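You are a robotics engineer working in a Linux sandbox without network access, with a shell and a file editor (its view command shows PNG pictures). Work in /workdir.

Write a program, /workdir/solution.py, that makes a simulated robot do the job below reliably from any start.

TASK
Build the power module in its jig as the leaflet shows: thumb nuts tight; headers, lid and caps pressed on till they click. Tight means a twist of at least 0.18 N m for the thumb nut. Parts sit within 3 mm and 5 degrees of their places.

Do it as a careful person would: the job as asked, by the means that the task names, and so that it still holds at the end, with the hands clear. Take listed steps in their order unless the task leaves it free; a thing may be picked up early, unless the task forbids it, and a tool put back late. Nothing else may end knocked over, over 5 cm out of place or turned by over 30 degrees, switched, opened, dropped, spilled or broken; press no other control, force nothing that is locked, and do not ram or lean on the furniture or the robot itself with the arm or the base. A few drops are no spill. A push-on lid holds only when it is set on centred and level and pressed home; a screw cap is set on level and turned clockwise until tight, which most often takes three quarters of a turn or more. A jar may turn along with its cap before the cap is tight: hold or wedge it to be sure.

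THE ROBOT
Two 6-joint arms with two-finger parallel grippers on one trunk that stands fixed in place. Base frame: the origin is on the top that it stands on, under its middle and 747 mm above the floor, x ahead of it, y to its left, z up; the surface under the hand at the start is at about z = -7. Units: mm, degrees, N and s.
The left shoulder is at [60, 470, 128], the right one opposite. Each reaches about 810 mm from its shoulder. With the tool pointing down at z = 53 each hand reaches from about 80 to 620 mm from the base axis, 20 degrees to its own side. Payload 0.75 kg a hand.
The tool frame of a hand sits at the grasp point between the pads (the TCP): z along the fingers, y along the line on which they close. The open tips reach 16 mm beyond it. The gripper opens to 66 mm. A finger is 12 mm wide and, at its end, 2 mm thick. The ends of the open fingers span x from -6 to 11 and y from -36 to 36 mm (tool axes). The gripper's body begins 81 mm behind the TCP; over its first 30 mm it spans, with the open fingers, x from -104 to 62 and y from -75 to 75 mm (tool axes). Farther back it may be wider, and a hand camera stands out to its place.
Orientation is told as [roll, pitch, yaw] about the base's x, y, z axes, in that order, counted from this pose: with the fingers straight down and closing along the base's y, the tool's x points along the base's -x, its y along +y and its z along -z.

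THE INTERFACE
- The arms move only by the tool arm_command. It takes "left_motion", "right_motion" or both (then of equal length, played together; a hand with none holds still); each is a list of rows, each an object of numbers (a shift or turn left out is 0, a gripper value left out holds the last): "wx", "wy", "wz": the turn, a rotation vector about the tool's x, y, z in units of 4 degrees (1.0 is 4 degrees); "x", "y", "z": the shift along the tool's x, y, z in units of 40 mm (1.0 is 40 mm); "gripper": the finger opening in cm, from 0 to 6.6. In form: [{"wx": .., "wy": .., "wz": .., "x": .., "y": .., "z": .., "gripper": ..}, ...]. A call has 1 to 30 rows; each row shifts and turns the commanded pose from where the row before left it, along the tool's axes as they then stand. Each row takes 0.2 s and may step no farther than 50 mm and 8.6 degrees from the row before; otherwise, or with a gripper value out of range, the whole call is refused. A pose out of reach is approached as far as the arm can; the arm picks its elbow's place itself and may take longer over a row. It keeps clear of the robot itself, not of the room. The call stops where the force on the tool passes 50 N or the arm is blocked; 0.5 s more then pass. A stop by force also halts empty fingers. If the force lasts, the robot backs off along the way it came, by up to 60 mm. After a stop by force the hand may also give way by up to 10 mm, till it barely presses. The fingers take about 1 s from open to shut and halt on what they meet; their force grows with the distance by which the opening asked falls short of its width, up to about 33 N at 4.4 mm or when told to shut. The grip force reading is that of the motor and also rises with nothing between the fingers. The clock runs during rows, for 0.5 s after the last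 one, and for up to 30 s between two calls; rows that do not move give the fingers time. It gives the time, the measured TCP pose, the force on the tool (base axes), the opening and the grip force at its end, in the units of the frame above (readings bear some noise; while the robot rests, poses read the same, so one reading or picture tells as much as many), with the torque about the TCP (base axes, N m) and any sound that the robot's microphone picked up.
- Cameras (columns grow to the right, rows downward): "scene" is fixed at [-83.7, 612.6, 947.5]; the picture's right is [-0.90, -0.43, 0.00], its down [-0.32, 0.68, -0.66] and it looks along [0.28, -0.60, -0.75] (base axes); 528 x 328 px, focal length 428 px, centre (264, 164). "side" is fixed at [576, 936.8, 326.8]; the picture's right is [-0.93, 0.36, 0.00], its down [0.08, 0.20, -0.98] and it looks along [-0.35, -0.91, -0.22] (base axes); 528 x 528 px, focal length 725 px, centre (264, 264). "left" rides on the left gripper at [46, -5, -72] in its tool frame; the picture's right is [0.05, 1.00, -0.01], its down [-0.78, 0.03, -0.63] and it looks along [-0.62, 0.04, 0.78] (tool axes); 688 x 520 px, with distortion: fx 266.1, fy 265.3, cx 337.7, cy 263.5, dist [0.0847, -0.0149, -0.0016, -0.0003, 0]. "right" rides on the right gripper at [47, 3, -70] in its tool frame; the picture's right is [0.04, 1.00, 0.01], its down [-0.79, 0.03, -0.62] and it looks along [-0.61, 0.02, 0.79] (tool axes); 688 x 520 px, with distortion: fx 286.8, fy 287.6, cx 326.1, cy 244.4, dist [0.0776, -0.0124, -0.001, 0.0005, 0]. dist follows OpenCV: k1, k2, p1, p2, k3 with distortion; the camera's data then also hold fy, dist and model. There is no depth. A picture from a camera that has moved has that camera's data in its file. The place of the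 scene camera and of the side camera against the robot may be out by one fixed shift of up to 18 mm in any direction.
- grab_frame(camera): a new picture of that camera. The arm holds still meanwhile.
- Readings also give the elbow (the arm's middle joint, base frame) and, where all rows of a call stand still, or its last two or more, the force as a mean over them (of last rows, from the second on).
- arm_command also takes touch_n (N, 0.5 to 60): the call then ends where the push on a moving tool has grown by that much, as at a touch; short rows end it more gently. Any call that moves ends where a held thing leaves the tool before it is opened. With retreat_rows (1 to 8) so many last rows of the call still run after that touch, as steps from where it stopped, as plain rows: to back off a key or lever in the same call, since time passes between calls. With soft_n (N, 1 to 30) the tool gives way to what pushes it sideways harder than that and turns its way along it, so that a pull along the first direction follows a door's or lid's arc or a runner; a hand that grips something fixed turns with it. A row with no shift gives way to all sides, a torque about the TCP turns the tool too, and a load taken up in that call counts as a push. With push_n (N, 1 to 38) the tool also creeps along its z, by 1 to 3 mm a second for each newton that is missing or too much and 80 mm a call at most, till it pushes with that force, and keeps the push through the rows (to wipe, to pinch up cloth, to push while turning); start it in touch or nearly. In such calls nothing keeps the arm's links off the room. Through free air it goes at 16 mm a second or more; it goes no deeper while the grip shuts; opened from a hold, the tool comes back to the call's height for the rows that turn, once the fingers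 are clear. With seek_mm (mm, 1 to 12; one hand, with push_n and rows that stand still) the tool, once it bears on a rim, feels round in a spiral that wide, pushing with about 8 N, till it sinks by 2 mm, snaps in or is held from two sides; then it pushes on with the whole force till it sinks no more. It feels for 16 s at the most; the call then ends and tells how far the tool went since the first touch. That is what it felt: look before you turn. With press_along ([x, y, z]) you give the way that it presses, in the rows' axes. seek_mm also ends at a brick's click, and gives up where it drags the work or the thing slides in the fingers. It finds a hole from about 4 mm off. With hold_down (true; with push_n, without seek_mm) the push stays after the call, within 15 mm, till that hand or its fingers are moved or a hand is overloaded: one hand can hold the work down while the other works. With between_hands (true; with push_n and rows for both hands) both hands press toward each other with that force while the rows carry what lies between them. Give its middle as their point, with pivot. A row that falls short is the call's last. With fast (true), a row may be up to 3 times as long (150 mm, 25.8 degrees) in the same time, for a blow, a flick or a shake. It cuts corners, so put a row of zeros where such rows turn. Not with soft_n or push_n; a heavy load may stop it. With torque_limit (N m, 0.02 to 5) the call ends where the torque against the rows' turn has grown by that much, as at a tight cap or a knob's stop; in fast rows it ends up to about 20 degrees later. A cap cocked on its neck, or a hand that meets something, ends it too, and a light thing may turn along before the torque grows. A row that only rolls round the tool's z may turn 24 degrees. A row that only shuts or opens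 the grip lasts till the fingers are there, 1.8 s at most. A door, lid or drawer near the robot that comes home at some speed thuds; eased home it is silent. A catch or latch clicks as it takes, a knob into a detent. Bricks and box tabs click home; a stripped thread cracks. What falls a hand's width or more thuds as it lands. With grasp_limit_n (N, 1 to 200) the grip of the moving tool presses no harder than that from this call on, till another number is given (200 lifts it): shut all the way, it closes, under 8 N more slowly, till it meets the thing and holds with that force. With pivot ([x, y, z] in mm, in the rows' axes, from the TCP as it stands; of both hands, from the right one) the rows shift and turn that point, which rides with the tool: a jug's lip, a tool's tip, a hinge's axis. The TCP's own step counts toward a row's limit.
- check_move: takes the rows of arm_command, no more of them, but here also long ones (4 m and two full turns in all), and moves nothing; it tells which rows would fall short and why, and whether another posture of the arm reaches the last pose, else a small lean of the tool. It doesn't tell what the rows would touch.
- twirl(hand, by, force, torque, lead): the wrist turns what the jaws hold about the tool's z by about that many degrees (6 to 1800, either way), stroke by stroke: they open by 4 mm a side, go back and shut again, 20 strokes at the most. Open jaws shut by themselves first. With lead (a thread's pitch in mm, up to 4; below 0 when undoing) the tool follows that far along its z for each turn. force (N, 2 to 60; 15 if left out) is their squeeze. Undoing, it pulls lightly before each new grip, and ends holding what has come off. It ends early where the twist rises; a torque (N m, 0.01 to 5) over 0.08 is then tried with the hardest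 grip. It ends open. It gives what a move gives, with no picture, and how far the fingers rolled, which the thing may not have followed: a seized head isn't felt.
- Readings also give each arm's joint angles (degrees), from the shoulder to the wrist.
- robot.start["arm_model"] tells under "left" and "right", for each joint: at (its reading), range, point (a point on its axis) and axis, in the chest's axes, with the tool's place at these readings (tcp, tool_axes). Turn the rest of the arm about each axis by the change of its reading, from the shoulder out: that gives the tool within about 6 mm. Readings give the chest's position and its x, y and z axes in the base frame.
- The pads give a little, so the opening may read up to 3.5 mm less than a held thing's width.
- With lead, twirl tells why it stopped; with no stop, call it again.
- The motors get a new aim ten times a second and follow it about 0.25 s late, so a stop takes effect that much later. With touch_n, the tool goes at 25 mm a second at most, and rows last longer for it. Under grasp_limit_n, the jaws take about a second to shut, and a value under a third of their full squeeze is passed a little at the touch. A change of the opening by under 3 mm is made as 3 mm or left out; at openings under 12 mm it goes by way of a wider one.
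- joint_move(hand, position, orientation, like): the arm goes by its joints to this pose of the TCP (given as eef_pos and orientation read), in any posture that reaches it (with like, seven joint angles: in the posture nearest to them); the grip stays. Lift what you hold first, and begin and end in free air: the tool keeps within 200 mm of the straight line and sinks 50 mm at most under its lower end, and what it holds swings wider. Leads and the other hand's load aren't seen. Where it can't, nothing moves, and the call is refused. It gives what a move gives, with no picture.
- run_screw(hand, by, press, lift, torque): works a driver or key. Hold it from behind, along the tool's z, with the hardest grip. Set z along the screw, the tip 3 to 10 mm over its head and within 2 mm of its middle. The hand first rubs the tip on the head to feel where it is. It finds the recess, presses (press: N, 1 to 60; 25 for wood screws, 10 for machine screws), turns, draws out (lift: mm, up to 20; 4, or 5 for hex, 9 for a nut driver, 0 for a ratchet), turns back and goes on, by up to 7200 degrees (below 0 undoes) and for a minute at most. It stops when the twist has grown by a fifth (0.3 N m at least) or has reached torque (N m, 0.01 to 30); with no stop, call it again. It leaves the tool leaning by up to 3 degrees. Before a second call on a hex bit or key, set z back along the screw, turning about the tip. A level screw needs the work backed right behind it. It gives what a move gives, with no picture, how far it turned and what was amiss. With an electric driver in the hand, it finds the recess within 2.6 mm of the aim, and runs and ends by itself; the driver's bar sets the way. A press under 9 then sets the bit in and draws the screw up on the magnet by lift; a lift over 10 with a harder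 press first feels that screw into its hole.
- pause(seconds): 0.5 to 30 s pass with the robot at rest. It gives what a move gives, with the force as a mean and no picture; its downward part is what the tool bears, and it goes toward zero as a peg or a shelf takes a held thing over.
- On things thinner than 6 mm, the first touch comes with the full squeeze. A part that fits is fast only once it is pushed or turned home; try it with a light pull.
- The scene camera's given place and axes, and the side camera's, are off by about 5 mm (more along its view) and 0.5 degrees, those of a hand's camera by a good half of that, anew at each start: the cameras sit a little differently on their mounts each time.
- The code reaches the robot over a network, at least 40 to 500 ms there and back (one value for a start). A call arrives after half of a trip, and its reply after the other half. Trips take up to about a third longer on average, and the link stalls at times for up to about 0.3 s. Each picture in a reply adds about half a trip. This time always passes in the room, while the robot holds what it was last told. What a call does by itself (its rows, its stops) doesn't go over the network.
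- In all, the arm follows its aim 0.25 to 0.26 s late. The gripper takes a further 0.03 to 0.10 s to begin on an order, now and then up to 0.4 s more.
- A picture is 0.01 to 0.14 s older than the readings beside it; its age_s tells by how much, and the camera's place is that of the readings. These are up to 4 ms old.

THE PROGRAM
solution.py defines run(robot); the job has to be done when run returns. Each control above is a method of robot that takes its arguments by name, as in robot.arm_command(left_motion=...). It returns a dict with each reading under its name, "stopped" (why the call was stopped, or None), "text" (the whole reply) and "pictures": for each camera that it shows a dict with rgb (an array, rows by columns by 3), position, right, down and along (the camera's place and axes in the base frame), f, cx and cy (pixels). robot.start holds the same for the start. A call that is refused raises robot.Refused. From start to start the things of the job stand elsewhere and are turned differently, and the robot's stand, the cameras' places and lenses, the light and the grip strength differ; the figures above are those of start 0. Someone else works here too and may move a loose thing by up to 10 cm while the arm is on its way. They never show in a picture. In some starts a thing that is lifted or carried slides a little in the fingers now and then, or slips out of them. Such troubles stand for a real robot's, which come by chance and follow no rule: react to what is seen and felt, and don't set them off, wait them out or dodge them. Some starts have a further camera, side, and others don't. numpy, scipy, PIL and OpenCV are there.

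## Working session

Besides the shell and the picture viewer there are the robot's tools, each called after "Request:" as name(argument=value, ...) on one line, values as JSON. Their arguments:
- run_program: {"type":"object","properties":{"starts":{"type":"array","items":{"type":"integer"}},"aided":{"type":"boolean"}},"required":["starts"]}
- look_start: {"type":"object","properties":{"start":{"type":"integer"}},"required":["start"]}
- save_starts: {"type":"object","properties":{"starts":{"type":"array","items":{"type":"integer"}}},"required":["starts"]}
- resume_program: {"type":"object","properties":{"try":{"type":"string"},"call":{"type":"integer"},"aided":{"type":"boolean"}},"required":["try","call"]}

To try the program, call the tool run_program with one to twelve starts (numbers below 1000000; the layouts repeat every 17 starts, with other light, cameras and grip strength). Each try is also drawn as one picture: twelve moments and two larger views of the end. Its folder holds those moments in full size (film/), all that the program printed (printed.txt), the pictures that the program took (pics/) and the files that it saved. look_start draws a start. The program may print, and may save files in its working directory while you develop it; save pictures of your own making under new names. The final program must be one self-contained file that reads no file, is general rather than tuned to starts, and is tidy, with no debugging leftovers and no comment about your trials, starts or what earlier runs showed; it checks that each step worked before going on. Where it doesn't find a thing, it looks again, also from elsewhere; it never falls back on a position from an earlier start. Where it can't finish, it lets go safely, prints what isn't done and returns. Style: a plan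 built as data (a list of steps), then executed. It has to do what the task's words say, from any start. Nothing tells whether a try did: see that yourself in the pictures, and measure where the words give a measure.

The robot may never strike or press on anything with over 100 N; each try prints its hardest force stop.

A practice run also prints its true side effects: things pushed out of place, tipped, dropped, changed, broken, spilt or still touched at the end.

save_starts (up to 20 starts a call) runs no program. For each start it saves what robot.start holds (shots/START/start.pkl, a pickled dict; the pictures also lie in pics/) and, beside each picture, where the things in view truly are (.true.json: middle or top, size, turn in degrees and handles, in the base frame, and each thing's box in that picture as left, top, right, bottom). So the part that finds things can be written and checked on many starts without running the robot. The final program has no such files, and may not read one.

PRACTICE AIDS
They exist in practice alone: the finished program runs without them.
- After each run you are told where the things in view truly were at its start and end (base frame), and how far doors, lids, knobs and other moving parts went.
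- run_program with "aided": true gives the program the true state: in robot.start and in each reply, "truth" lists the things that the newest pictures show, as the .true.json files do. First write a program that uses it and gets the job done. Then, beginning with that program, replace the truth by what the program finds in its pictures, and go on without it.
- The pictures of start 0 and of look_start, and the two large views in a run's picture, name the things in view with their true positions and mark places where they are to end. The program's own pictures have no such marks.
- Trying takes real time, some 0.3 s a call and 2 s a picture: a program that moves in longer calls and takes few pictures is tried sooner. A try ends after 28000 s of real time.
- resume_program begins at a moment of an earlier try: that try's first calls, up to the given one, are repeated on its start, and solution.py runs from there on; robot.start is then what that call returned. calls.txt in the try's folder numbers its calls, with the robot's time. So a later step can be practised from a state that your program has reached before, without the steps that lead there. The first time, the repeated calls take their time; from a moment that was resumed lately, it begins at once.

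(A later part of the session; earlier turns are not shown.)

```bash
cd /workdir && cat src/40_arm.py src/50_models.py
```

```text
# ---------------------------------------------------------------- the arms

UPPER_ARM, FOREARM, HAND = np.array([59.55, 0, 300]), 300., 199.75
LIMITS = np.array([[-120, -95, 24, -160, 14, -170], [120, 66, 165, 160, 121, 170]]) * DEG
COMPLIANCE = np.array([1, .25, .3, .45, .35, 3]) * DEG / 1000      # radians for each N mm at a joint
SAG = np.array([0, .16, .25, .35, .27, 0]) * DEG / 1000            # the same for the arm's own weight
DEAD_BAND = np.array([.27, .12, .5, .15, .15, .38]) * DEG          # how far friction lets a joint trail
DEAD_BAND_PER_LOAD = np.array([0, .085, 0, 0, 0, 0]) * DEG / 1000
STILL = {'x': 0.}


class Trouble(Exception):
    """Something didn't go as planned; the step may be tried anew."""


class GiveUp(Exception):
    """The job can't be finished."""


def links(joints):
    """The six joints' frames and then the tool's, from the shoulder; joints may be a stack."""
    frames, frame = [], np.eye(4)
    for axis, angle, link in zip('zyyzyz', np.moveaxis(joints, -1, 0),
                                 (0 * Z, UPPER_ARM, FOREARM * Z, 0 * Z, HAND * Z, 0 * Z)):
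        frames.append(frame @ spin(axis, angle))
        frame = frames[-1] @ shift(link)
    return frames + [frame]


def joints_for(tool):
    """The joint angles for a tool pose, or a stack of them, from the shoulder; nan if out of reach."""
    x, y, z = np.moveaxis(tool[..., :3, 3] - HAND * tool[..., :3, 2], -1, 0)
    upper, crank = np.linalg.norm(UPPER_ARM), np.arctan2(UPPER_ARM[0], UPPER_ARM[2])
    cosine = (x * x + y * y + z * z - upper ** 2 - FOREARM ** 2) / (2 * upper * FOREARM)
    bend = np.arccos(np.where(abs(cosine) <= 1, cosine, np.nan))
    waist = np.arctan2(y, x)
    lean = np.arctan2(np.hypot(x, y), z) - np.arctan2(FOREARM * np.sin(bend), upper + FOREARM * cosine)
    wrist = spin('y', -lean - bend) @ spin('z', -waist) @ tool
    return np.stack([waist, lean - crank, bend + crank, np.arctan2(wrist[..., 1, 2], wrist[..., 0, 2]),
                     np.arccos(np.clip(wrist[..., 2, 2], -1, 1)), np.arctan2(wrist[..., 2, 1], -wrist[..., 2, 0])], -1)


def joint_axes(frames):
    return np.array([frame[:3, k] for frame, k in zip(frames, (2, 1, 1, 2, 1, 2))])


def torques(frames, point, force):
    """What a force at a point of the hand asks of each joint."""
    levers = point - np.array([frame[:3, 3] for frame in frames[:6]])
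    return (np.cross(levers, force) * joint_axes(frames)).sum(1)


def weight_torques(frames, payload):
    shoulder, elbow, wrist, tool = [frames[k][:3, 3] for k in (1, 2, 4, 6)]
    weights = [(1, 7.8, .32 * shoulder + .68 * elbow), (2, 7.2, .37 * elbow + .63 * wrist),
               (4, 9.4, .51 * wrist + .49 * tool), (4, payload, tool)]
    return sum(torques(frames, point, -weight * Z) * (np.arange(6) <= last) for last, weight, point in weights)


def spare_travel(joints):
    """The least distance of any joint from its limits, in degrees; negative beyond them."""
    return np.nan_to_num(np.minimum(joints - LIMITS[0], LIMITS[1] - joints).min(-1) / DEG, nan=-99)


class Arm:
    """One arm: its readings, its calibration, and motion that allows for sag and friction."""

    clicks = 0      # how many it has heard

    def __init__(self, robot, side):
        self.robot, self.side = robot, side
        self.sign = 1 if side == 'left' else -1
        self.shoulder = shift(np.add(robot.start['chest position'], [60, 470 * self.sign, 0]))
        self.errors = np.zeros(18)          # twist of the base, offsets of the joints, twist of the camera
        self.calibrated = False
        self.grey = (120, 120, 105)         # how the camera shows the trays
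        self.payload = 0.
        self.trail = np.zeros((3, 6))       # what each joint has lately trailed beyond the model, by direction
        self.note(robot.start)
        self.aim = self.reading
        self.mounts = []
        self.photograph()

    def note(self, reply):
        roll, pitch, yaw = np.array(reply[self.side + '_orientation']) * DEG
        self.reading = shift(reply[self.side + '_eef_pos']) @ spin('z', yaw) @ spin('y', pitch) @ spin('x', roll) @ DOWN
        self.joints = self.joints_read_at(self.reading)
        self.opening = reply[self.side + '_grip_width']
        self.reply = reply

    def photograph(self):
        raw = self.robot.grab_frame(camera=self.side)['pictures'][self.side]
        if not self.calibrated:
            self.mounts.append(untwist(inv(self.reading) @ camera_pose(raw)))
            self.mount = twist(np.mean(self.mounts, 0))
        return Picture(raw, self)

    @property
    def base(self):
        return self.shoulder @ twist(self.errors[:6])

    @property
    def eye(self):
        """The camera's true pose in tool axes."""
        return self.mount @ twist(self.errors[12:])

    @property
    def tool(self):
        return self.tool_at(self.joints)

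    def joints_read_at(self, reading):
        return joints_for(inv(self.shoulder) @ reading)

    def frames_at(self, joints):
        return [self.base @ frame for frame in links(joints + self.errors[6:12])]

    def tool_at(self, joints):
        return self.base @ links(joints + self.errors[6:12])[-1]

    def solve(self, tool):
        """The joint readings at which the tool truly has this pose."""
        return joints_for(inv(self.base) @ tool) - self.errors[6:12]

    def aim_for(self, joints, way=0):
        """The joint angles to ask for, past these by what the joints will sag and trail when they come this way."""
        load = weight_torques(links(joints), self.payload)
        return joints - SAG * load + way * (DEAD_BAND + DEAD_BAND_PER_LOAD * abs(load)) + self.trail[way, range(6)]

    def call(self, control, **arguments):
        """Works one of the robot's controls; a stop raises Trouble."""
        self.note(getattr(self.robot, control)(**arguments))
        self.clicks += bool(re.search(r'heard:.*(snap|click)', self.reply['text']))
        if self.reply['stopped']:
            self.aim = self.shoulder @ links(self.aim_for(self.joints))[-1]
            raise Trouble(f'the {self.side} arm stopped: {self.reply["stopped"]}')

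    def command(self, rows, **options):
        for first in range(0, len(rows), 30):
            self.call('arm_command', **{self.side + '_motion': rows[first:first + 30]}, **options)

    def send(self, aims, rest=1):
        """Asks for these joint angles one after the other, then rests for so many rows."""
        rows = []
        if np.isnan(aims).any():
            raise Trouble(f'a pose is out of the {self.side} arm\'s reach')
        for aim in self.shoulder @ links(np.array(aims))[-1]:
            step = untwist(inv(self.aim) @ aim)
            count = int(max(np.linalg.norm(step[:3]) / 49, np.linalg.norm(step[3:]) / (8.5 * DEG))) + 1
            for k in range(count):
                row = untwist(inv(twist(step * k / count)) @ twist(step * (k + 1) / count))
                rows.append(dict(zip(('x', 'y', 'z', 'wx', 'wy', 'wz'), map(float, row / np.repeat([40, 4 * DEG], 3)))))
            self.aim = aim
        self.command(rows + [STILL] * rest)

    def follow(self, path, rest=1):
        """Moves through these joint angles."""
        aims, reached, way = [], self.joints, np.zeros(6, int)
        for joints in path:
            moving = abs(joints - reached) > np.array([.03, .05, .08, .1, .12, .15]) * DEG
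            way = np.where(moving, np.where(joints > reached, 1, -1), way)
            reached = np.where(moving, joints, reached)
            aims.append(self.aim_for(joints, way))
        self.send(aims, rest)

    def line(self, *tools, step=10., rest=1):
        """Moves the tool in straight lines through these true poses, by so many mm a row."""
        path, here = [], self.tool
        for tool in tools:
            move = untwist(inv(here) @ tool)
            count = int(max(np.linalg.norm(move[:3]) / step, np.linalg.norm(move[3:]) / (5 * DEG))) + 1
            path += [here @ twist(move * (k + 1) / count) for k in range(count)]
            here = tool
        self.follow(self.solve(np.array(path)), rest)

    def jump(self, aim):
        """Asks for joint angles near by as one joint move, which is truer than rows and ends any drift between them."""
        if np.isnan(aim).any():
            raise Trouble(f'a pose is out of the {self.side} arm\'s reach')
        pose = self.shoulder @ links(aim)[-1]
        turn = pose @ DOWN
        angles = np.arctan2(turn[2, 1], turn[2, 2]), -np.arcsin(turn[2, 0]), np.arctan2(turn[1, 0], turn[0, 0])
        as_read = np.insert(aim * np.where([1, 0, 0, 1, 0, 1], -self.sign, 1), 2, 0)
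        try:
            self.call('joint_move', hand=self.side, position=pose[:3, 3].tolist(),
                      orientation=np.degrees(angles).tolist(), like=np.degrees(as_read).tolist())
            self.aim = pose
        except self.robot.Refused:
            self.send([aim])

    def relax(self):
        """Stays in place and stops pushing."""
        self.jump(self.aim_for(self.joints))

    def come_down(self, tool, point, tolerance, tries=4):
        """Lowers the tool onto a pose in free air, anew if need be, until a point of it lands within tolerance.

        Every joint comes from the same side each time, so that its friction is alike and can be learnt.
        """
        goal = self.solve(tool)
        back = self.solve(shift(9 * Z) @ tool) - goal
        way = np.where(back * [0, 1, 1, 1, 1, 0] < 0, 1, -1)
        back = -way * np.maximum(abs(back), np.array([.3, .3, .5, .4, .4, .6]) * DEG)
        for attempt in range(tries):
            self.jump(self.aim_for(goal + back, np.where(goal + back > self.joints, 1, -1)))
            self.jump(self.aim_for(goal, way))
            miss = apply(self.tool, point) - apply(tool, point)
            print('    down', robot_n(), miss, (self.joints - goal) / DEG)  #D
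            if attempt and miss[2] > 2:
                break
            self.trail[way, range(6)] += (.5 if attempt else .7) * np.clip(goal - self.joints, -.4 * DEG, .4 * DEG)
            self.trail = np.clip(self.trail, -.6 * DEG, .6 * DEG)
            if np.linalg.norm(miss * [1, 1, .6]) < tolerance * (1 + attempt / 6):
                break

    def nudge(self, offset, force=0.):
        """Shifts the aim by an offset, and beyond that by what it takes to press down this much harder."""
        frames = self.frames_at(self.joints)
        change = self.solve(shift(offset) @ frames[6]) - self.joints
        self.jump(self.joints_read_at(self.aim) + change + COMPLIANCE * torques(frames, apply(frames[6], TIP), -force * Z))

    def roll(self, angle, step, **options):
        """Turns the hand clockwise about its own axis, by so many degrees a row."""
        count = int(np.ceil(abs(angle) / step))
        self.aim = self.aim @ spin('z', angle * DEG)
        self.command([{'wz': angle / count / 4}] * count, **options)

    @property
    def twist_felt(self):
        """The torque against a clockwise turn of the hand, in N m."""
        return -self.reading[:3, 2] @ self.reply[self.side + '_moment']

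    @property
    def force_felt(self):
        return np.linalg.norm(self.reply[self.side + '_wrist_force'])

    def feel_round(self, reach):
        """Lets what the hand holds feel for the way down into its seat."""
        with contextlib.suppress(Trouble):
            self.command([STILL] * 2, push_n=5, seek_mm=reach, press_along=(-self.tool[2, :3]).tolist())
        self.relax()

    def grip(self, opening, **options):
        self.command([{'gripper': float(np.clip(opening, 0, 66)) / 10}], **options)
# ---------------------------------------------------------------- models, at nominal size

BOTH, THREE = (-1, 1), (-1, 0, 1)
BED = 24.5          # height of the jig's block over the bench
STUD_X, PITCH = 72, 34.5
TOP_VIEW = (100, 45, 2.5)   # where the leaflet shows the module from above


def corner_screws(diameter, x, y, z):
    return [Mark(Disc(diameter, a * x, b * y), z) for a in BOTH for b in BOTH]


def stud_holes(z):
    return [Mark(Disc(7.15, k * STUD_X), z) for k in BOTH]


# name: solids, flat marks, spacing of the edge points
MODELS = {
    'jig': ([Solid(box(219, 98), 0, 10, ''), Solid(box(166.4, 34.3), 10, BED, 'top')]
            + [Solid(Disc(6, k * STUD_X), BED, BED + 18.5, 'side') for k in BOTH],
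            corner_screws(8.5, 100, 40, 11.35)
            + [Mark(box(70.2, 13.2, 0, -40), 10.1), Mark(np.array([[-75.3, -33.8], [-65, -47.2], [-54.7, -33.8]]), 10.1)],
            3),
    'left tray': ([Solid(box(208, 267.8), 0, 5.3, 'top')]
                  + [Solid(box(7, 241, k * 36, 4.4), 5.3, 12.8, 'top foot') for k in BOTH],
                  corner_screws(5.3, 98.2, 128.3, 7.1), 6),
    'right tray': ([Solid(box(208, 247.4), 0, 5.6, 'top')]
                   + [Solid(box(27.9, 17.9, k * 60.1, 29.9), 5.6, 11.5, 'top') for k in THREE]
                   + [Solid(Disc(5, k * 35, 90), 5.6, 13.6, '') for k in BOTH],
                   corner_screws(5.6, 98.2, 118.05, 7.5) + [Mark(box(59.8, 10.5, 0, -117.8), 5.6)], 4),
    'leaflet': ([Solid(box(420, 297, 0, 148.5), -200, 0, 'top')], [], 6),
    'room for the leaflet': ([Solid(box(560, 315, 0, 150), -200, 0)], [], 30),
    'wall': ([Solid(box(1800, 100, 0, 460), 0, 900)], [], 100),
    'trunk': ([Solid(Disc(112), -20, 45), Solid(box(80, 80), 45, 105), Solid(box(150, 64, -48), 105, 700)], [], 30),
    'arm base': ([Solid(box(260, 210, -28), -150, -104), Solid(Disc(140), -104, 35)], [], 30),
    'plate': ([Solid(box(164, 53.8), 0, 4, 'top side')], stud_holes(4), 4),
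    'housing': ([Solid(box(106, 54), 0, 16, 'top side'), Solid(box(164, 40), 0, 6, 'top side')],
                stud_holes(6) + [Mark(box(32.2, 36.2, k * PITCH, 6.5), 16) for k in THREE]
                + [Mark(box(19, 9, k * PITCH, -20.4), 16) for k in THREE], 4),
    'nut': ([Solid(Disc(14.8), 0, 23, 'side foot'), Solid(Disc(26.4), 23, 34.4)],
            [Mark(Disc(6.3), 0, -1), Mark(Disc(6.3), 34.4)], 2),
    'substrate': ([Solid(box(31.2, 35.2), 0, 2, 'outline'), Solid(Disc(11.8, 0, 8), 2, 34, 'side foot'),
                   Solid(Disc(9, 0, 8), 34, 36.7, 'top')], [Mark(box(9, 9, k * 7, -6), 2.4) for k in BOTH], 2),
    'header': ([Solid(box(18.1, 7.9), 1.6, 26.1), Solid(box(16.6, 6), 0, 1.6, 'foot')], [], 1.5),
    'lid': ([Solid(box(112, 41.5), 8, 15, 'top side'), Solid(box(100, 33), 0, 8, '')],
            [Mark(Disc(14.8, k * PITCH, 8.2), 15) for k in THREE] + [Mark(box(70.1, 13.1, 0, -11), 15)], 3),
    'cap': ([Solid(Disc(18.9), 0, 12.9), Solid(Disc(16.1), 12.9, 14.5, 'top')], [Mark(Disc(12.5), 0, -1)], 2),
}


def model(name, scale=1.):
    return Shape(*MODELS[name], scale)


# A kind of part: its model, its colour and range of hues, how many there are, how often it matches
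# itself in a turn about its upright, and the ways in which it can rest on the bench.
Kind = namedtuple('Kind', 'model colour hues count symmetry rests')
UPRIGHT, LYING, ON_EDGE, ON_HEAD = np.eye(4), spin('x', 90 * DEG), spin('y', -90 * DEG), spin('x', np.pi)
TIPPED = [spin('x', 120 * DEG), spin('x', -97 * DEG), spin('y', 107 * DEG), spin('y', -107 * DEG)]
ANY_HUE = (-60, 300)
KINDS = {
    'plate': Kind('plate', 'warm', (0, 50), 1, 2, [UPRIGHT]),
    'housing': Kind('housing', 'white', ANY_HUE, 1, 1, [UPRIGHT]),
    'nut': Kind('nut', 'warm', (24, 64), 2, 12, [ON_EDGE, UPRIGHT, ON_HEAD]),
    'substrate': Kind('substrate', 'warm', (-10, 52), 3, 1, [UPRIGHT] + TIPPED),
    'blue header': Kind('header', 'blue', ANY_HUE, 1, 2, [LYING, UPRIGHT, ON_EDGE]),
    'green header': Kind('header', 'green', ANY_HUE, 1, 2, [LYING, UPRIGHT, ON_EDGE]),
    'yellow header': Kind('header', 'warm', (32, 75), 1, 2, [LYING, UPRIGHT, ON_EDGE]),
    'lid': Kind('lid', 'white', ANY_HUE, 1, 1, [UPRIGHT]),
    'cap': Kind('cap', 'warm', (-40, 26), 3, 12, [UPRIGHT, ON_EDGE, ON_HEAD]),
}


@dataclass(eq=False)
class Part(Thing):
    score: float = 0.           # how well it fitted the pictures
    seated: bool = False
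    ends_known: bool = False    # true once it is sure which end is its top
    failures: int = 0           # how often it could not be brought to its seat

    @property
    def kind(self):
        return KINDS[self.name]

    @property
    def flipped(self):
        """Its place with the ends changed."""
        return self.place @ shift(self.shape.high * Z) @ ON_HEAD
```

```bash
cd /workdir && cat src/60_world.py src/70_calibration.py src/75_finding.py
```

```text
# ---------------------------------------------------------------- the bench, and moving about on it

class Bench:
    """What is known of the things on the bench, and both arms' ways between them."""

    PARKED = np.array([0, -14, 100, 0, 90, 0]) * DEG

    def __init__(self, robot):
        self.arms = [Arm(robot, side) for side in ('left', 'right')]
        self.top, self.scale = -5., .96
        self.fixtures = {arm.side + ' arm': Thing('arm base', model('arm base'), arm.shoulder @ spin('z', -arm.sign * 90 * DEG))
                         for arm in self.arms}
        self.fixtures['trunk'] = Thing('trunk', model('trunk'), np.eye(4))
        self.shapes, self.parts, self.lost = {}, [], []
        self.busy = self.arms[0]    # the arm that has worked last; the other one is parked
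        self.held = None            # the grasp, while a hand holds a part
        self.unknown_height = 55.   # how high things may stand that haven't been seen yet

    def missing(self, score=0.):
        """The kinds of which not every part is known with at least this score."""
        return [name for name, kind in KINDS.items()
                if sum(part.name == name and part.score >= score for part in self.parts) < kind.count]

    def add(self, part):
        """Takes in a part that was found; of two in one place, or one too many, the worst fit goes."""
        self.parts.append(part)
        for rivals, room in ((lambda other: np.linalg.norm(other.middle - part.middle) < 10, 1),
                             (lambda other: other.name == part.name, part.kind.count)):
            for other in sorted(filter(rivals, self.parts), key=lambda other: -other.score - other.seated)[room:]:
                self.parts.remove(other)

    def lose(self, part):
        """Forgets a part that isn't where it was thought to be."""
        self.parts.remove(part)
        self.lost.append(part)

    def loose(self, name):
        return [part for part in self.parts if part.name == name and not part.seated]

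    def neighbours(self, part, reach=90):
        return [other for other in self.parts
                if other is not part and other.shape.distance(apply(inv(other.place), part.middle[None]))[0] < reach]

    def distance(self, points, ignore=()):
        """How far each point is from the nearest thing, up to 60 mm."""
        flat = points.reshape(-1, 3)
        nearest = np.minimum(flat[:, 2] - self.top - self.unknown_height, 80)
        for thing in [*self.fixtures.values(), *self.parts]:
            if thing not in ignore and not (self.held and thing is self.held.part):
                skin = apply(thing.place, thing.shape.skin)
                near = np.flatnonzero(flat[:, 2] < skin[:, 2].max() + 60)
                near = near[((flat[near] > skin.min(0) - 70) & (flat[near] < skin.max(0) + 70)).all(1)]
                nearest[near] = np.minimum(nearest[near], thing.shape.distance(apply(inv(thing.place), flat[near])))
        return nearest.reshape(points.shape[:-1])

    def floor(self, point, reach):
        """The height of what is fixed in place under a point, or within reach of it."""
        x, y, z = grid(np.linspace(-reach, reach, 11), np.linspace(-reach, reach, 3), np.arange(1, 60))
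        column = np.c_[x + point[0], y + point[1], z + self.top]
        firm = [self.fixtures[name] for name in LANDMARKS] + [part for part in self.parts if part.seated]
        inside = np.any([thing.shape.distance(apply(inv(thing.place), column)) < 0 for thing in firm], 0)
        return column[inside, 2].max(initial=self.top)

    def clearance(self, arm, joints):
        """For each of a stack of postures, the least gap that the arm and its load leave to anything."""
        balls = hand_balls(arm.opening)
        balls = balls[(balls[:, 3] > 4) | np.isin(balls[:, 2], (15.7, -13, -50))]
        if self.held:
            skin = apply(self.held.hold, self.held.part.shape.skin)
            balls = np.vstack([balls, at_height(skin[::1 + len(skin) // 60], 0)])
        frames = arm.frames_at(np.nan_to_num(joints))
        forearm = apply(frames[2], np.outer([120, 180, 240], Z))
        return np.minimum((self.distance(apply(frames[6], balls[:, :3])) - balls[:, 3]).min(-1),
                          self.distance(forearm).min(-1) - 36)

    def route(self, arm, goal):
        """Joint angles along a way to the goal that bends upward and inward round what is in between."""
        if spare_travel(goal) < -5:
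            raise Trouble(f'a pose is out of the {arm.side} arm\'s reach')
        count = int((abs(goal - arm.joints) / DEG / [4, 4, 5, 12, 10, 15]).max()) + 2
        direct = np.linspace(arm.joints, goal, count)
        rise, pull = grid([0, -50, -25, 12, 25, 45, 70, 100, 140, 190], [0, 35, 80, 140])
        wrists = links(direct)[4][:, None, :3, 3]
        wrists = wrists + rise[:, None] * Z - pull[:, None] * unit(wrists * [1, 1, 0])
        options = np.repeat(direct[:, None], len(rise), 1)
        options[..., :3] = joints_for(shift(wrists + HAND * Z))[..., :3]
        gaps = self.clearance(arm, options)
        gaps[spare_travel(options) < min(0, spare_travel(direct).min()) - .1] = -99
        from_start, to_goal = np.arange(count), np.arange(count)[::-1]
        wanted = np.minimum(28, np.minimum(gaps[0, 0] + 14 * from_start, gaps[-1, 0] + 14 * to_goal))
        wanted = np.maximum(wanted, 16 if count > 2 else 0)
        cost = 30 * np.maximum(wanted[:, None] - gaps, 0) ** 2 + (12 if self.held else 2) * rise + pull
        jump = (rise[:, None] - rise) ** 2 + (pull[:, None] - pull) ** 2
        total, came_from = jump[0] + cost[0], []
        for row in cost[1:]:
            came_from.append((total[:, None] + jump).argmin(0))
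            total = (total[:, None] + jump).min(0) + row
        chosen = [(total + jump[0]).argmin()]
        for earlier in came_from[::-1]:
            chosen.insert(0, earlier[chosen[0]])
        if (gaps[range(count), chosen] < np.minimum(wanted - 12, 6)).any():
            raise Trouble(f'the {arm.side} arm has no free way')
        return np.vstack([arm.joints, options[range(count), chosen], goal])

    def travel(self, arm, goal):
        """Takes the arm to these joint angles; the other arm first makes room."""
        if goal is not self.PARKED:
            self.park(*[other for other in self.arms if other is not arm])
            self.busy = arm
        knots = self.route(arm, goal)
        tools = arm.tool_at(knots)
        steps = np.array([untwist(step) for step in inv(tools[:-1]) @ tools[1:]])
        rows = np.maximum(np.linalg.norm(steps[:, :3], axis=1) / (32 if self.held else 40),
                          np.linalg.norm(steps[:, 3:], axis=1) / (7.6 * DEG))
        along = np.r_[0, np.cumsum(rows + 1e-6)]
        ease = min(.4, along[-1] / 2)
        times = np.r_[np.linspace(ease, along[-1] - ease, int(np.ceil(along[-1] - 2 * ease)) + 1), along[-1]]
        arm.follow(np.array([np.interp(times, along, joint) for joint in knots.T]).T)

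    def park(self, *arms):
        for arm in arms:
            if abs(arm.joints - self.PARKED).max() > 5 * DEG:
                self.travel(arm, self.PARKED)

    def viewpoints(self, arm, target, distances, slants, bearings, gap=18):
        """Postures from which the hand camera has the target in the free part of its picture."""
        distance, slant, bearing, roll = grid(distances, slants, bearings, around(12))
        gaze = (shift(target) @ spin('z', bearing) @ spin('y', slant * DEG) @ shift(np.outer(distance, Z))
                @ DOWN @ spin('z', roll))
        joints = arm.solve(gaze @ spin('y', 20 * DEG) @ shift(-arm.eye[:3, 3]))
        joints = joints[spare_travel(joints) > 2]
        return joints[self.clearance(arm, joints) > gap] if len(joints) else joints
# ---------------------------------------------------------------- calibration against the jig and the trays

LANDMARKS = {'jig': (0, 0, 0), 'left tray': (-270, 55, 0), 'right tray': (270, 45, 0)}    # as screwed down, from the jig
Sighting = namedtuple('Sighting', 'picture name pose scale information')


class Calibration:
    """Finds the arms' errors, the jig's place and the size of things together."""

    ARM_SPREAD = np.r_[[2] * 3, np.array([.5, .5, .5, 1.5, 1, 1, 3, 3, 3.5]) * DEG, [4] * 3, [.3 * DEG] * 3]
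    READING_NOISE = np.diag(np.repeat([.2, .04 * DEG], 3) ** 2)

    def __init__(self, bench, jig):
        self.bench, self.pictures, self.sightings = bench, [], []
        self.spread = np.r_[self.ARM_SPREAD, self.ARM_SPREAD, 60, 60, 8, .2, .04]
        self.expected = np.r_[np.zeros(36), jig[:2, 3], bench.top, np.arctan2(jig[1, 0], jig[0, 0]), bench.scale]
        self.values, self.covariance = self.expected.copy(), np.diag(self.spread ** 2)
        self.publish()

    def columns(self, arm):
        return np.r_[18 * self.bench.arms.index(arm) + np.arange(18), 36:41]

    def landmark(self, name):
        place = shift(self.values[36:39]) @ spin('z', self.values[39]) @ shift(LANDMARKS[name])
        return place, 1. if name == 'left tray' else self.values[40]

    def publish(self):
        self.bench.top, self.bench.scale = self.values[[38, 40]]
        for name in LANDMARKS:
            place, scale = self.landmark(name)
            self.bench.fixtures[name] = Thing(name, model(name, scale), place)

    def slopes(self, arm, joints, name):
        """How a landmark's pose in the camera changes with each unknown that bears on it."""
        frames, (place, scale) = arm.frames_at(joints), self.landmark(name)
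        to_camera, axes = inv(frames[6] @ arm.eye), joint_axes(frames)
        turns = np.c_[np.cross([frame[:3, 3] for frame in frames[:6]], axes), axes].T
        in_base = np.c_[-adjoint(arm.base), -turns, -adjoint(inv(to_camera)),
                        np.eye(6)[:, :3], adjoint(self.landmark('jig')[0])[:, 5]]
        nearer = -(to_camera @ place)[:3, 3] / scale * (name != 'left tray')
        return np.c_[adjoint(to_camera) @ in_base, np.r_[nearer, 0, 0, 0]]

    def doubt(self, picture, name):
        """By how many pixels a landmark may lie from where it is expected in a picture."""
        columns = self.columns(picture.arm)
        middle = apply(inv(picture.camera), self.bench.fixtures[name].middle)
        slopes = (adjoint(shift(-middle)) @ self.slopes(picture.arm, picture.joints, name))[:3]
        return np.sqrt(np.trace(slopes @ self.covariance[np.ix_(columns, columns)] @ slopes.T)) * 300 / np.linalg.norm(middle)

    def sight(self, picture, name):
        thing, camera = self.bench.fixtures[name], picture.camera
        doubt = self.doubt(picture, name)
        radii, slide = ((8, 6, 5, 4, 3, 2), int(min(48, 2.5 * doubt))) if doubt > 1.6 else ((4, 3, 2), 0)
        found = fit(thing.shape, thing.place, [View(picture, camera)], np.repeat([1, .4], 3) * np.clip(doubt, 2, 15),
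                    radii, slide=slide)
        if found.score < (.6 if name == 'jig' else .4) or found.count < .4 * len(thing.shape.edges):
            return False
        carry = adjoint(shift(-thing.middle) @ camera)
        information = carry.T @ found.information @ carry / (1 if name == 'jig' else 6)
        information = information @ np.linalg.inv(np.eye(6) + self.READING_NOISE @ information)
        self.sightings.append(Sighting(picture, name, inv(camera) @ found.place, self.landmark(name)[1], information))
        return True

    def solve(self, rounds=4):
        """Fits all unknowns to the sightings; gives how badly each sighting fits."""
        for count in range(rounds):
            normal, pull, misfits = np.diag(self.spread ** -2), (self.expected - self.values) / self.spread ** 2, []
            for picture, name, pose, assumed_scale, information in self.sightings:
                place, scale = self.landmark(name)
                predicted = inv(picture.camera) @ place
                predicted[:3, 3] *= assumed_scale / scale
                error = untwist(pose @ inv(predicted))
                misfits.append(error @ information @ error)
                slopes, columns = self.slopes(picture.arm, picture.joints, name), self.columns(picture.arm)
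                weighted = slopes.T @ information / (1 + misfits[-1] / 25 * (count > 1))
                normal[np.ix_(columns, columns)] += weighted @ slopes
                pull[columns] += weighted @ error
            self.covariance = np.linalg.inv(normal)
            self.values = self.values + self.covariance @ pull
            for index, arm in enumerate(self.bench.arms):
                arm.errors = self.values[18 * index:][:18]
        self.publish()
        return np.array(misfits)

    def add(self, picture):
        self.pictures.append(picture)
        if [name for name in LANDMARKS if self.sight(picture, name)]:
            self.solve()

    def most_telling(self, arm, name, postures):
        """The posture whose view of the landmark would teach the most for the way there."""
        columns = self.columns(arm)
        covariance, noise = self.covariance[np.ix_(columns, columns)], 3 * self.READING_NOISE
        postures = postures[np.random.default_rng(len(self.pictures)).permutation(len(postures))[:120]]
        gains = [np.linalg.slogdet(noise + slopes @ covariance @ slopes.T)[1]
                 for slopes in (self.slopes(arm, joints, name) for joints in postures)]
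        return postures[np.argmax(gains - .6 * abs(postures - arm.joints).max(1))]

    def take_views(self, arm, names):
        for name in names:
            target = self.bench.fixtures[name].middle
            postures = self.bench.viewpoints(arm, target, (190, 250) if name == 'jig' else (230, 280), (0, 22, 42), around(8))
            if len(postures):
                self.bench.travel(arm, self.most_telling(arm, name, postures))
                self.add(arm.photograph())

    def finish(self):
        """Measures all pictures anew, now that it is known where to look in them."""
        for _ in range(2):
            self.sightings = []
            for picture, name in itertools.product(self.pictures, LANDMARKS):
                self.sight(picture, name)
            misfits = self.solve(5)
        print('cal', self.values[36:], [(s.picture.arm.side[0] + s.name[0], round(v)) for s, v in zip(self.sightings, misfits) if v > 25], len(misfits))  #D
        floors = np.hstack([sheet(self.bench.fixtures[name].place @ shift(5.5 * Z), 180, 220, 12) for name in list(LANDMARKS)[1:]])
        for arm in self.bench.arms:
            if sum(sighting.picture.arm is arm and misfit < 25 for sighting, misfit in zip(self.sightings, misfits)) < 8:
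                raise Trouble(f'the {arm.side} arm could not be calibrated')
            arm.calibrated = True
            arm.grey = np.nanmedian([picture.colours_at(floors) for picture in self.pictures if picture.arm is arm], (0, 1, 2))
        for picture in self.pictures:
            picture.blind, picture.masks = picture.finger_mask(1), {}
# ---------------------------------------------------------------- finding the parts

Spot = namedtuple('Spot', 'picture colour pixel at radius area hue rank')
WEAK_FIT, GOOD_FIT, SURE_FIT = .45, .52, .65


def hidden_by(things, points, eye, grow=0.):
    return np.any([np.zeros(len(points), bool)] + [thing.hides(points, eye, grow) for thing in things], 0)


def spots(bench, picture, colour):
    """The patches of a colour that lie on the bench; those seen best have the lowest rank."""
    eye, tall = picture.camera[:3, 3], [thing for name, thing in bench.fixtures.items() if name not in LANDMARKS]
    _, labels, stats, middles = cv2.connectedComponentsWithStats(picture.mask(colour))
    for k in np.flatnonzero(stats[1:, 4] > 40) + 1:
        at, beside, below = picture.on_level(middles[k] + [[0, 0], [1, 0], [0, 1]], bench.top + 10)
        area = stats[k, 4] * abs(np.cross(beside - at, below - at) @ unit(eye - at))
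        slant, distance = angle_between(eye - at, Z), np.linalg.norm(eye - at)
        on_bench = -120 < at[0] < 700 and abs(at[1]) < 640 and not hidden_by(tall, at[None], eye)[0]
        if on_bench and area > 60 and slant < 62 * DEG and distance < 480:
            patch = np.uint8(labels == k)
            cut = (cv2.dilate(patch, None) & picture.blind).any()
            hue = hue_of(np.array(cv2.mean(picture.rgb, patch)[:3]) / picture.arm.grey)
            yield Spot(picture, colour, middles[k], at, stats[k, 2:4].max() / 2, area, hue, distance * (1 + slant ** 2 + 2 * cut))


def colour_match(view, part, others):
    """How much more the part's colour shows within its outline than just round it, from -1 to 1."""
    size, eye = np.linalg.norm(part.shape.high - part.shape.low) + 10, view.camera[:3, 3]
    facing = shift(part.middle) @ turn_onto(Z, eye - part.middle)
    points = sheet(facing, size, size, size / 28).reshape(-1, 3)
    pixels = view.picture.project(apply(inv(view.camera), points))
    points = points + size * unit(points - eye)
    free = ~view.picture.is_blind(pixels) & ~hidden_by(others, points, eye, 1)
    column, row = np.rint(pixels[free]).astype(int).T
    coloured = view.picture.mask(part.kind.colour)[row, column]
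    core, body, halo = [part.hides(points[free], eye, grow) for grow in (-.5, 1.5, 5)]
    return coloured[core].sum() / (core.sum() + 1) - coloured[halo & ~body].sum() / ((halo & ~body).sum() + 1)


def views_of(bench, part, pictures, most=4):
    """The few pictures that show a part best, from directions that differ."""
    middle, skin, ranks, chosen = part.middle, apply(part.place, part.shape.skin), {}, []
    for picture in pictures:
        eye, local = picture.camera[:3, 3], apply(inv(picture.camera), skin)
        unseen = (picture.is_blind(picture.project(local)) | (local[:, 2] < 20)).mean()
        slant, distance = angle_between(eye - middle, Z), np.linalg.norm(eye - middle)
        if unseen < .5 and distance < 480 and slant < 70 * DEG and not hidden_by(bench.fixtures.values(), middle[None] + 4 * Z, eye)[0]:
            ranks[picture] = distance * (1 + slant ** 2 / 3 + 3 * unseen), eye - middle
    while ranks and len(chosen) < most:
        best = min(ranks, key=lambda picture: ranks[picture][0])
        chosen.append(View(best, best.camera, .4))
        ranks = {picture: entry for picture, entry in ranks.items() if angle_between(entry[1], ranks[best][1]) > 12 * DEG}
    return chosen


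def measure(bench, part, views, spread=(5, 5, 5, 10, 10, 12), radii=(5, 4, 3, 2, 2), slide=0):
    """Fits a loose part to the views, and rates the fit by edges and colour together."""
    others = bench.neighbours(part)
    found = fit(part.shape, part.place, views, spread, radii, others, slide)
    if part.kind.colour == 'white' or found.score < .4:
        return found._replace(score=found.score ** 2)
    match = np.median([colour_match(view, Part(part.name, part.shape, found.place), others) for view in views])
    return found._replace(score=found.score * np.clip(.4 + .7 * match, 0, 1))


def resting_places(bench, name, spot):
    """The places where a part of this kind could rest so as to look like the spot."""
    kind, shape = KINDS[name], bench.shapes[name]
    for rest in kind.rests:
        count = 24 if shape.high[0] < 30 else 72
        turns = spin('z', around(count)[:count // kind.symmetry if abs(rest[2, 2]) > .99 else count])
        height = -apply(rest, shape.skin - shape.middle)[:, 2].min()
        at = spot.picture.on_level(spot.pixel, bench.floor(spot.at, shape.high[0] / 2) + height)[0]
        yield shift(at) @ turns @ rest @ shift(-shape.middle)


def identify(bench, spot, names, pictures):
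    """The parts that might explain a spot, each fitted to the pictures."""
    view = View(spot.picture, spot.picture.camera)
    for name in names:
        kind, shape = KINDS[name], bench.shapes[name]
        share = spot.area / np.sort(shape.high - shape.low)[1:].prod()
        least, most = (.07, .9) if kind.colour == 'white' else (.2, 2.6)
        if kind.colour == spot.colour and kind.hues[0] <= spot.hue <= kind.hues[1] and least < share < most:
            edge_field = spot.picture.edge_field(spot.pixel[None], 40 + 3 * spot.radius, 1 + spot.radius / 50)
            guesses = np.vstack(list(resting_places(bench, name, spot)))
            for place in sweep(shape, guesses, view, edge_field, int(3 + spot.radius / 3), 3):
                first = fit(shape, place, [view], (5, 5, 1.5, 5, 5, 10), (5, 4, 3))
                part = Part(name, shape, first.place)
                views = views_of(bench, part, pictures) if first.score > .4 else []
                if len(views) > 1:
                    part.place, part.score = measure(bench, part, views, slide=7)[:2]
                    yield part


def discover(bench, pictures):
    """Adds to the bench the missing parts that these pictures show."""
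    colours, tried = {KINDS[name].colour for name in bench.missing()}, []
    seen = [spot for picture in pictures for colour in colours for spot in spots(bench, picture, colour)]
    for spot in sorted(seen, key=lambda spot: spot.rank):
        alike = [part for part in bench.parts if part.kind.colour == spot.colour and part.score >= SURE_FIT]
        if hidden_by(alike, spot.picture.on_level(spot.pixel, bench.top), spot.picture.camera[:3, 3], 2)[0] \
                or sum(old.colour == spot.colour and np.linalg.norm(old.at - spot.at) < 20 for old in tried) > 2:
            continue
        tried.append(spot)
        part = max(identify(bench, spot, bench.missing(SURE_FIT), pictures), key=lambda part: part.score, default=None)
        if part and part.score > .35: print('  spot', spot.colour, spot.at, part.name, round(part.score, 2))  #D
        if part and part.score > WEAK_FIT:
            bench.add(part)
```

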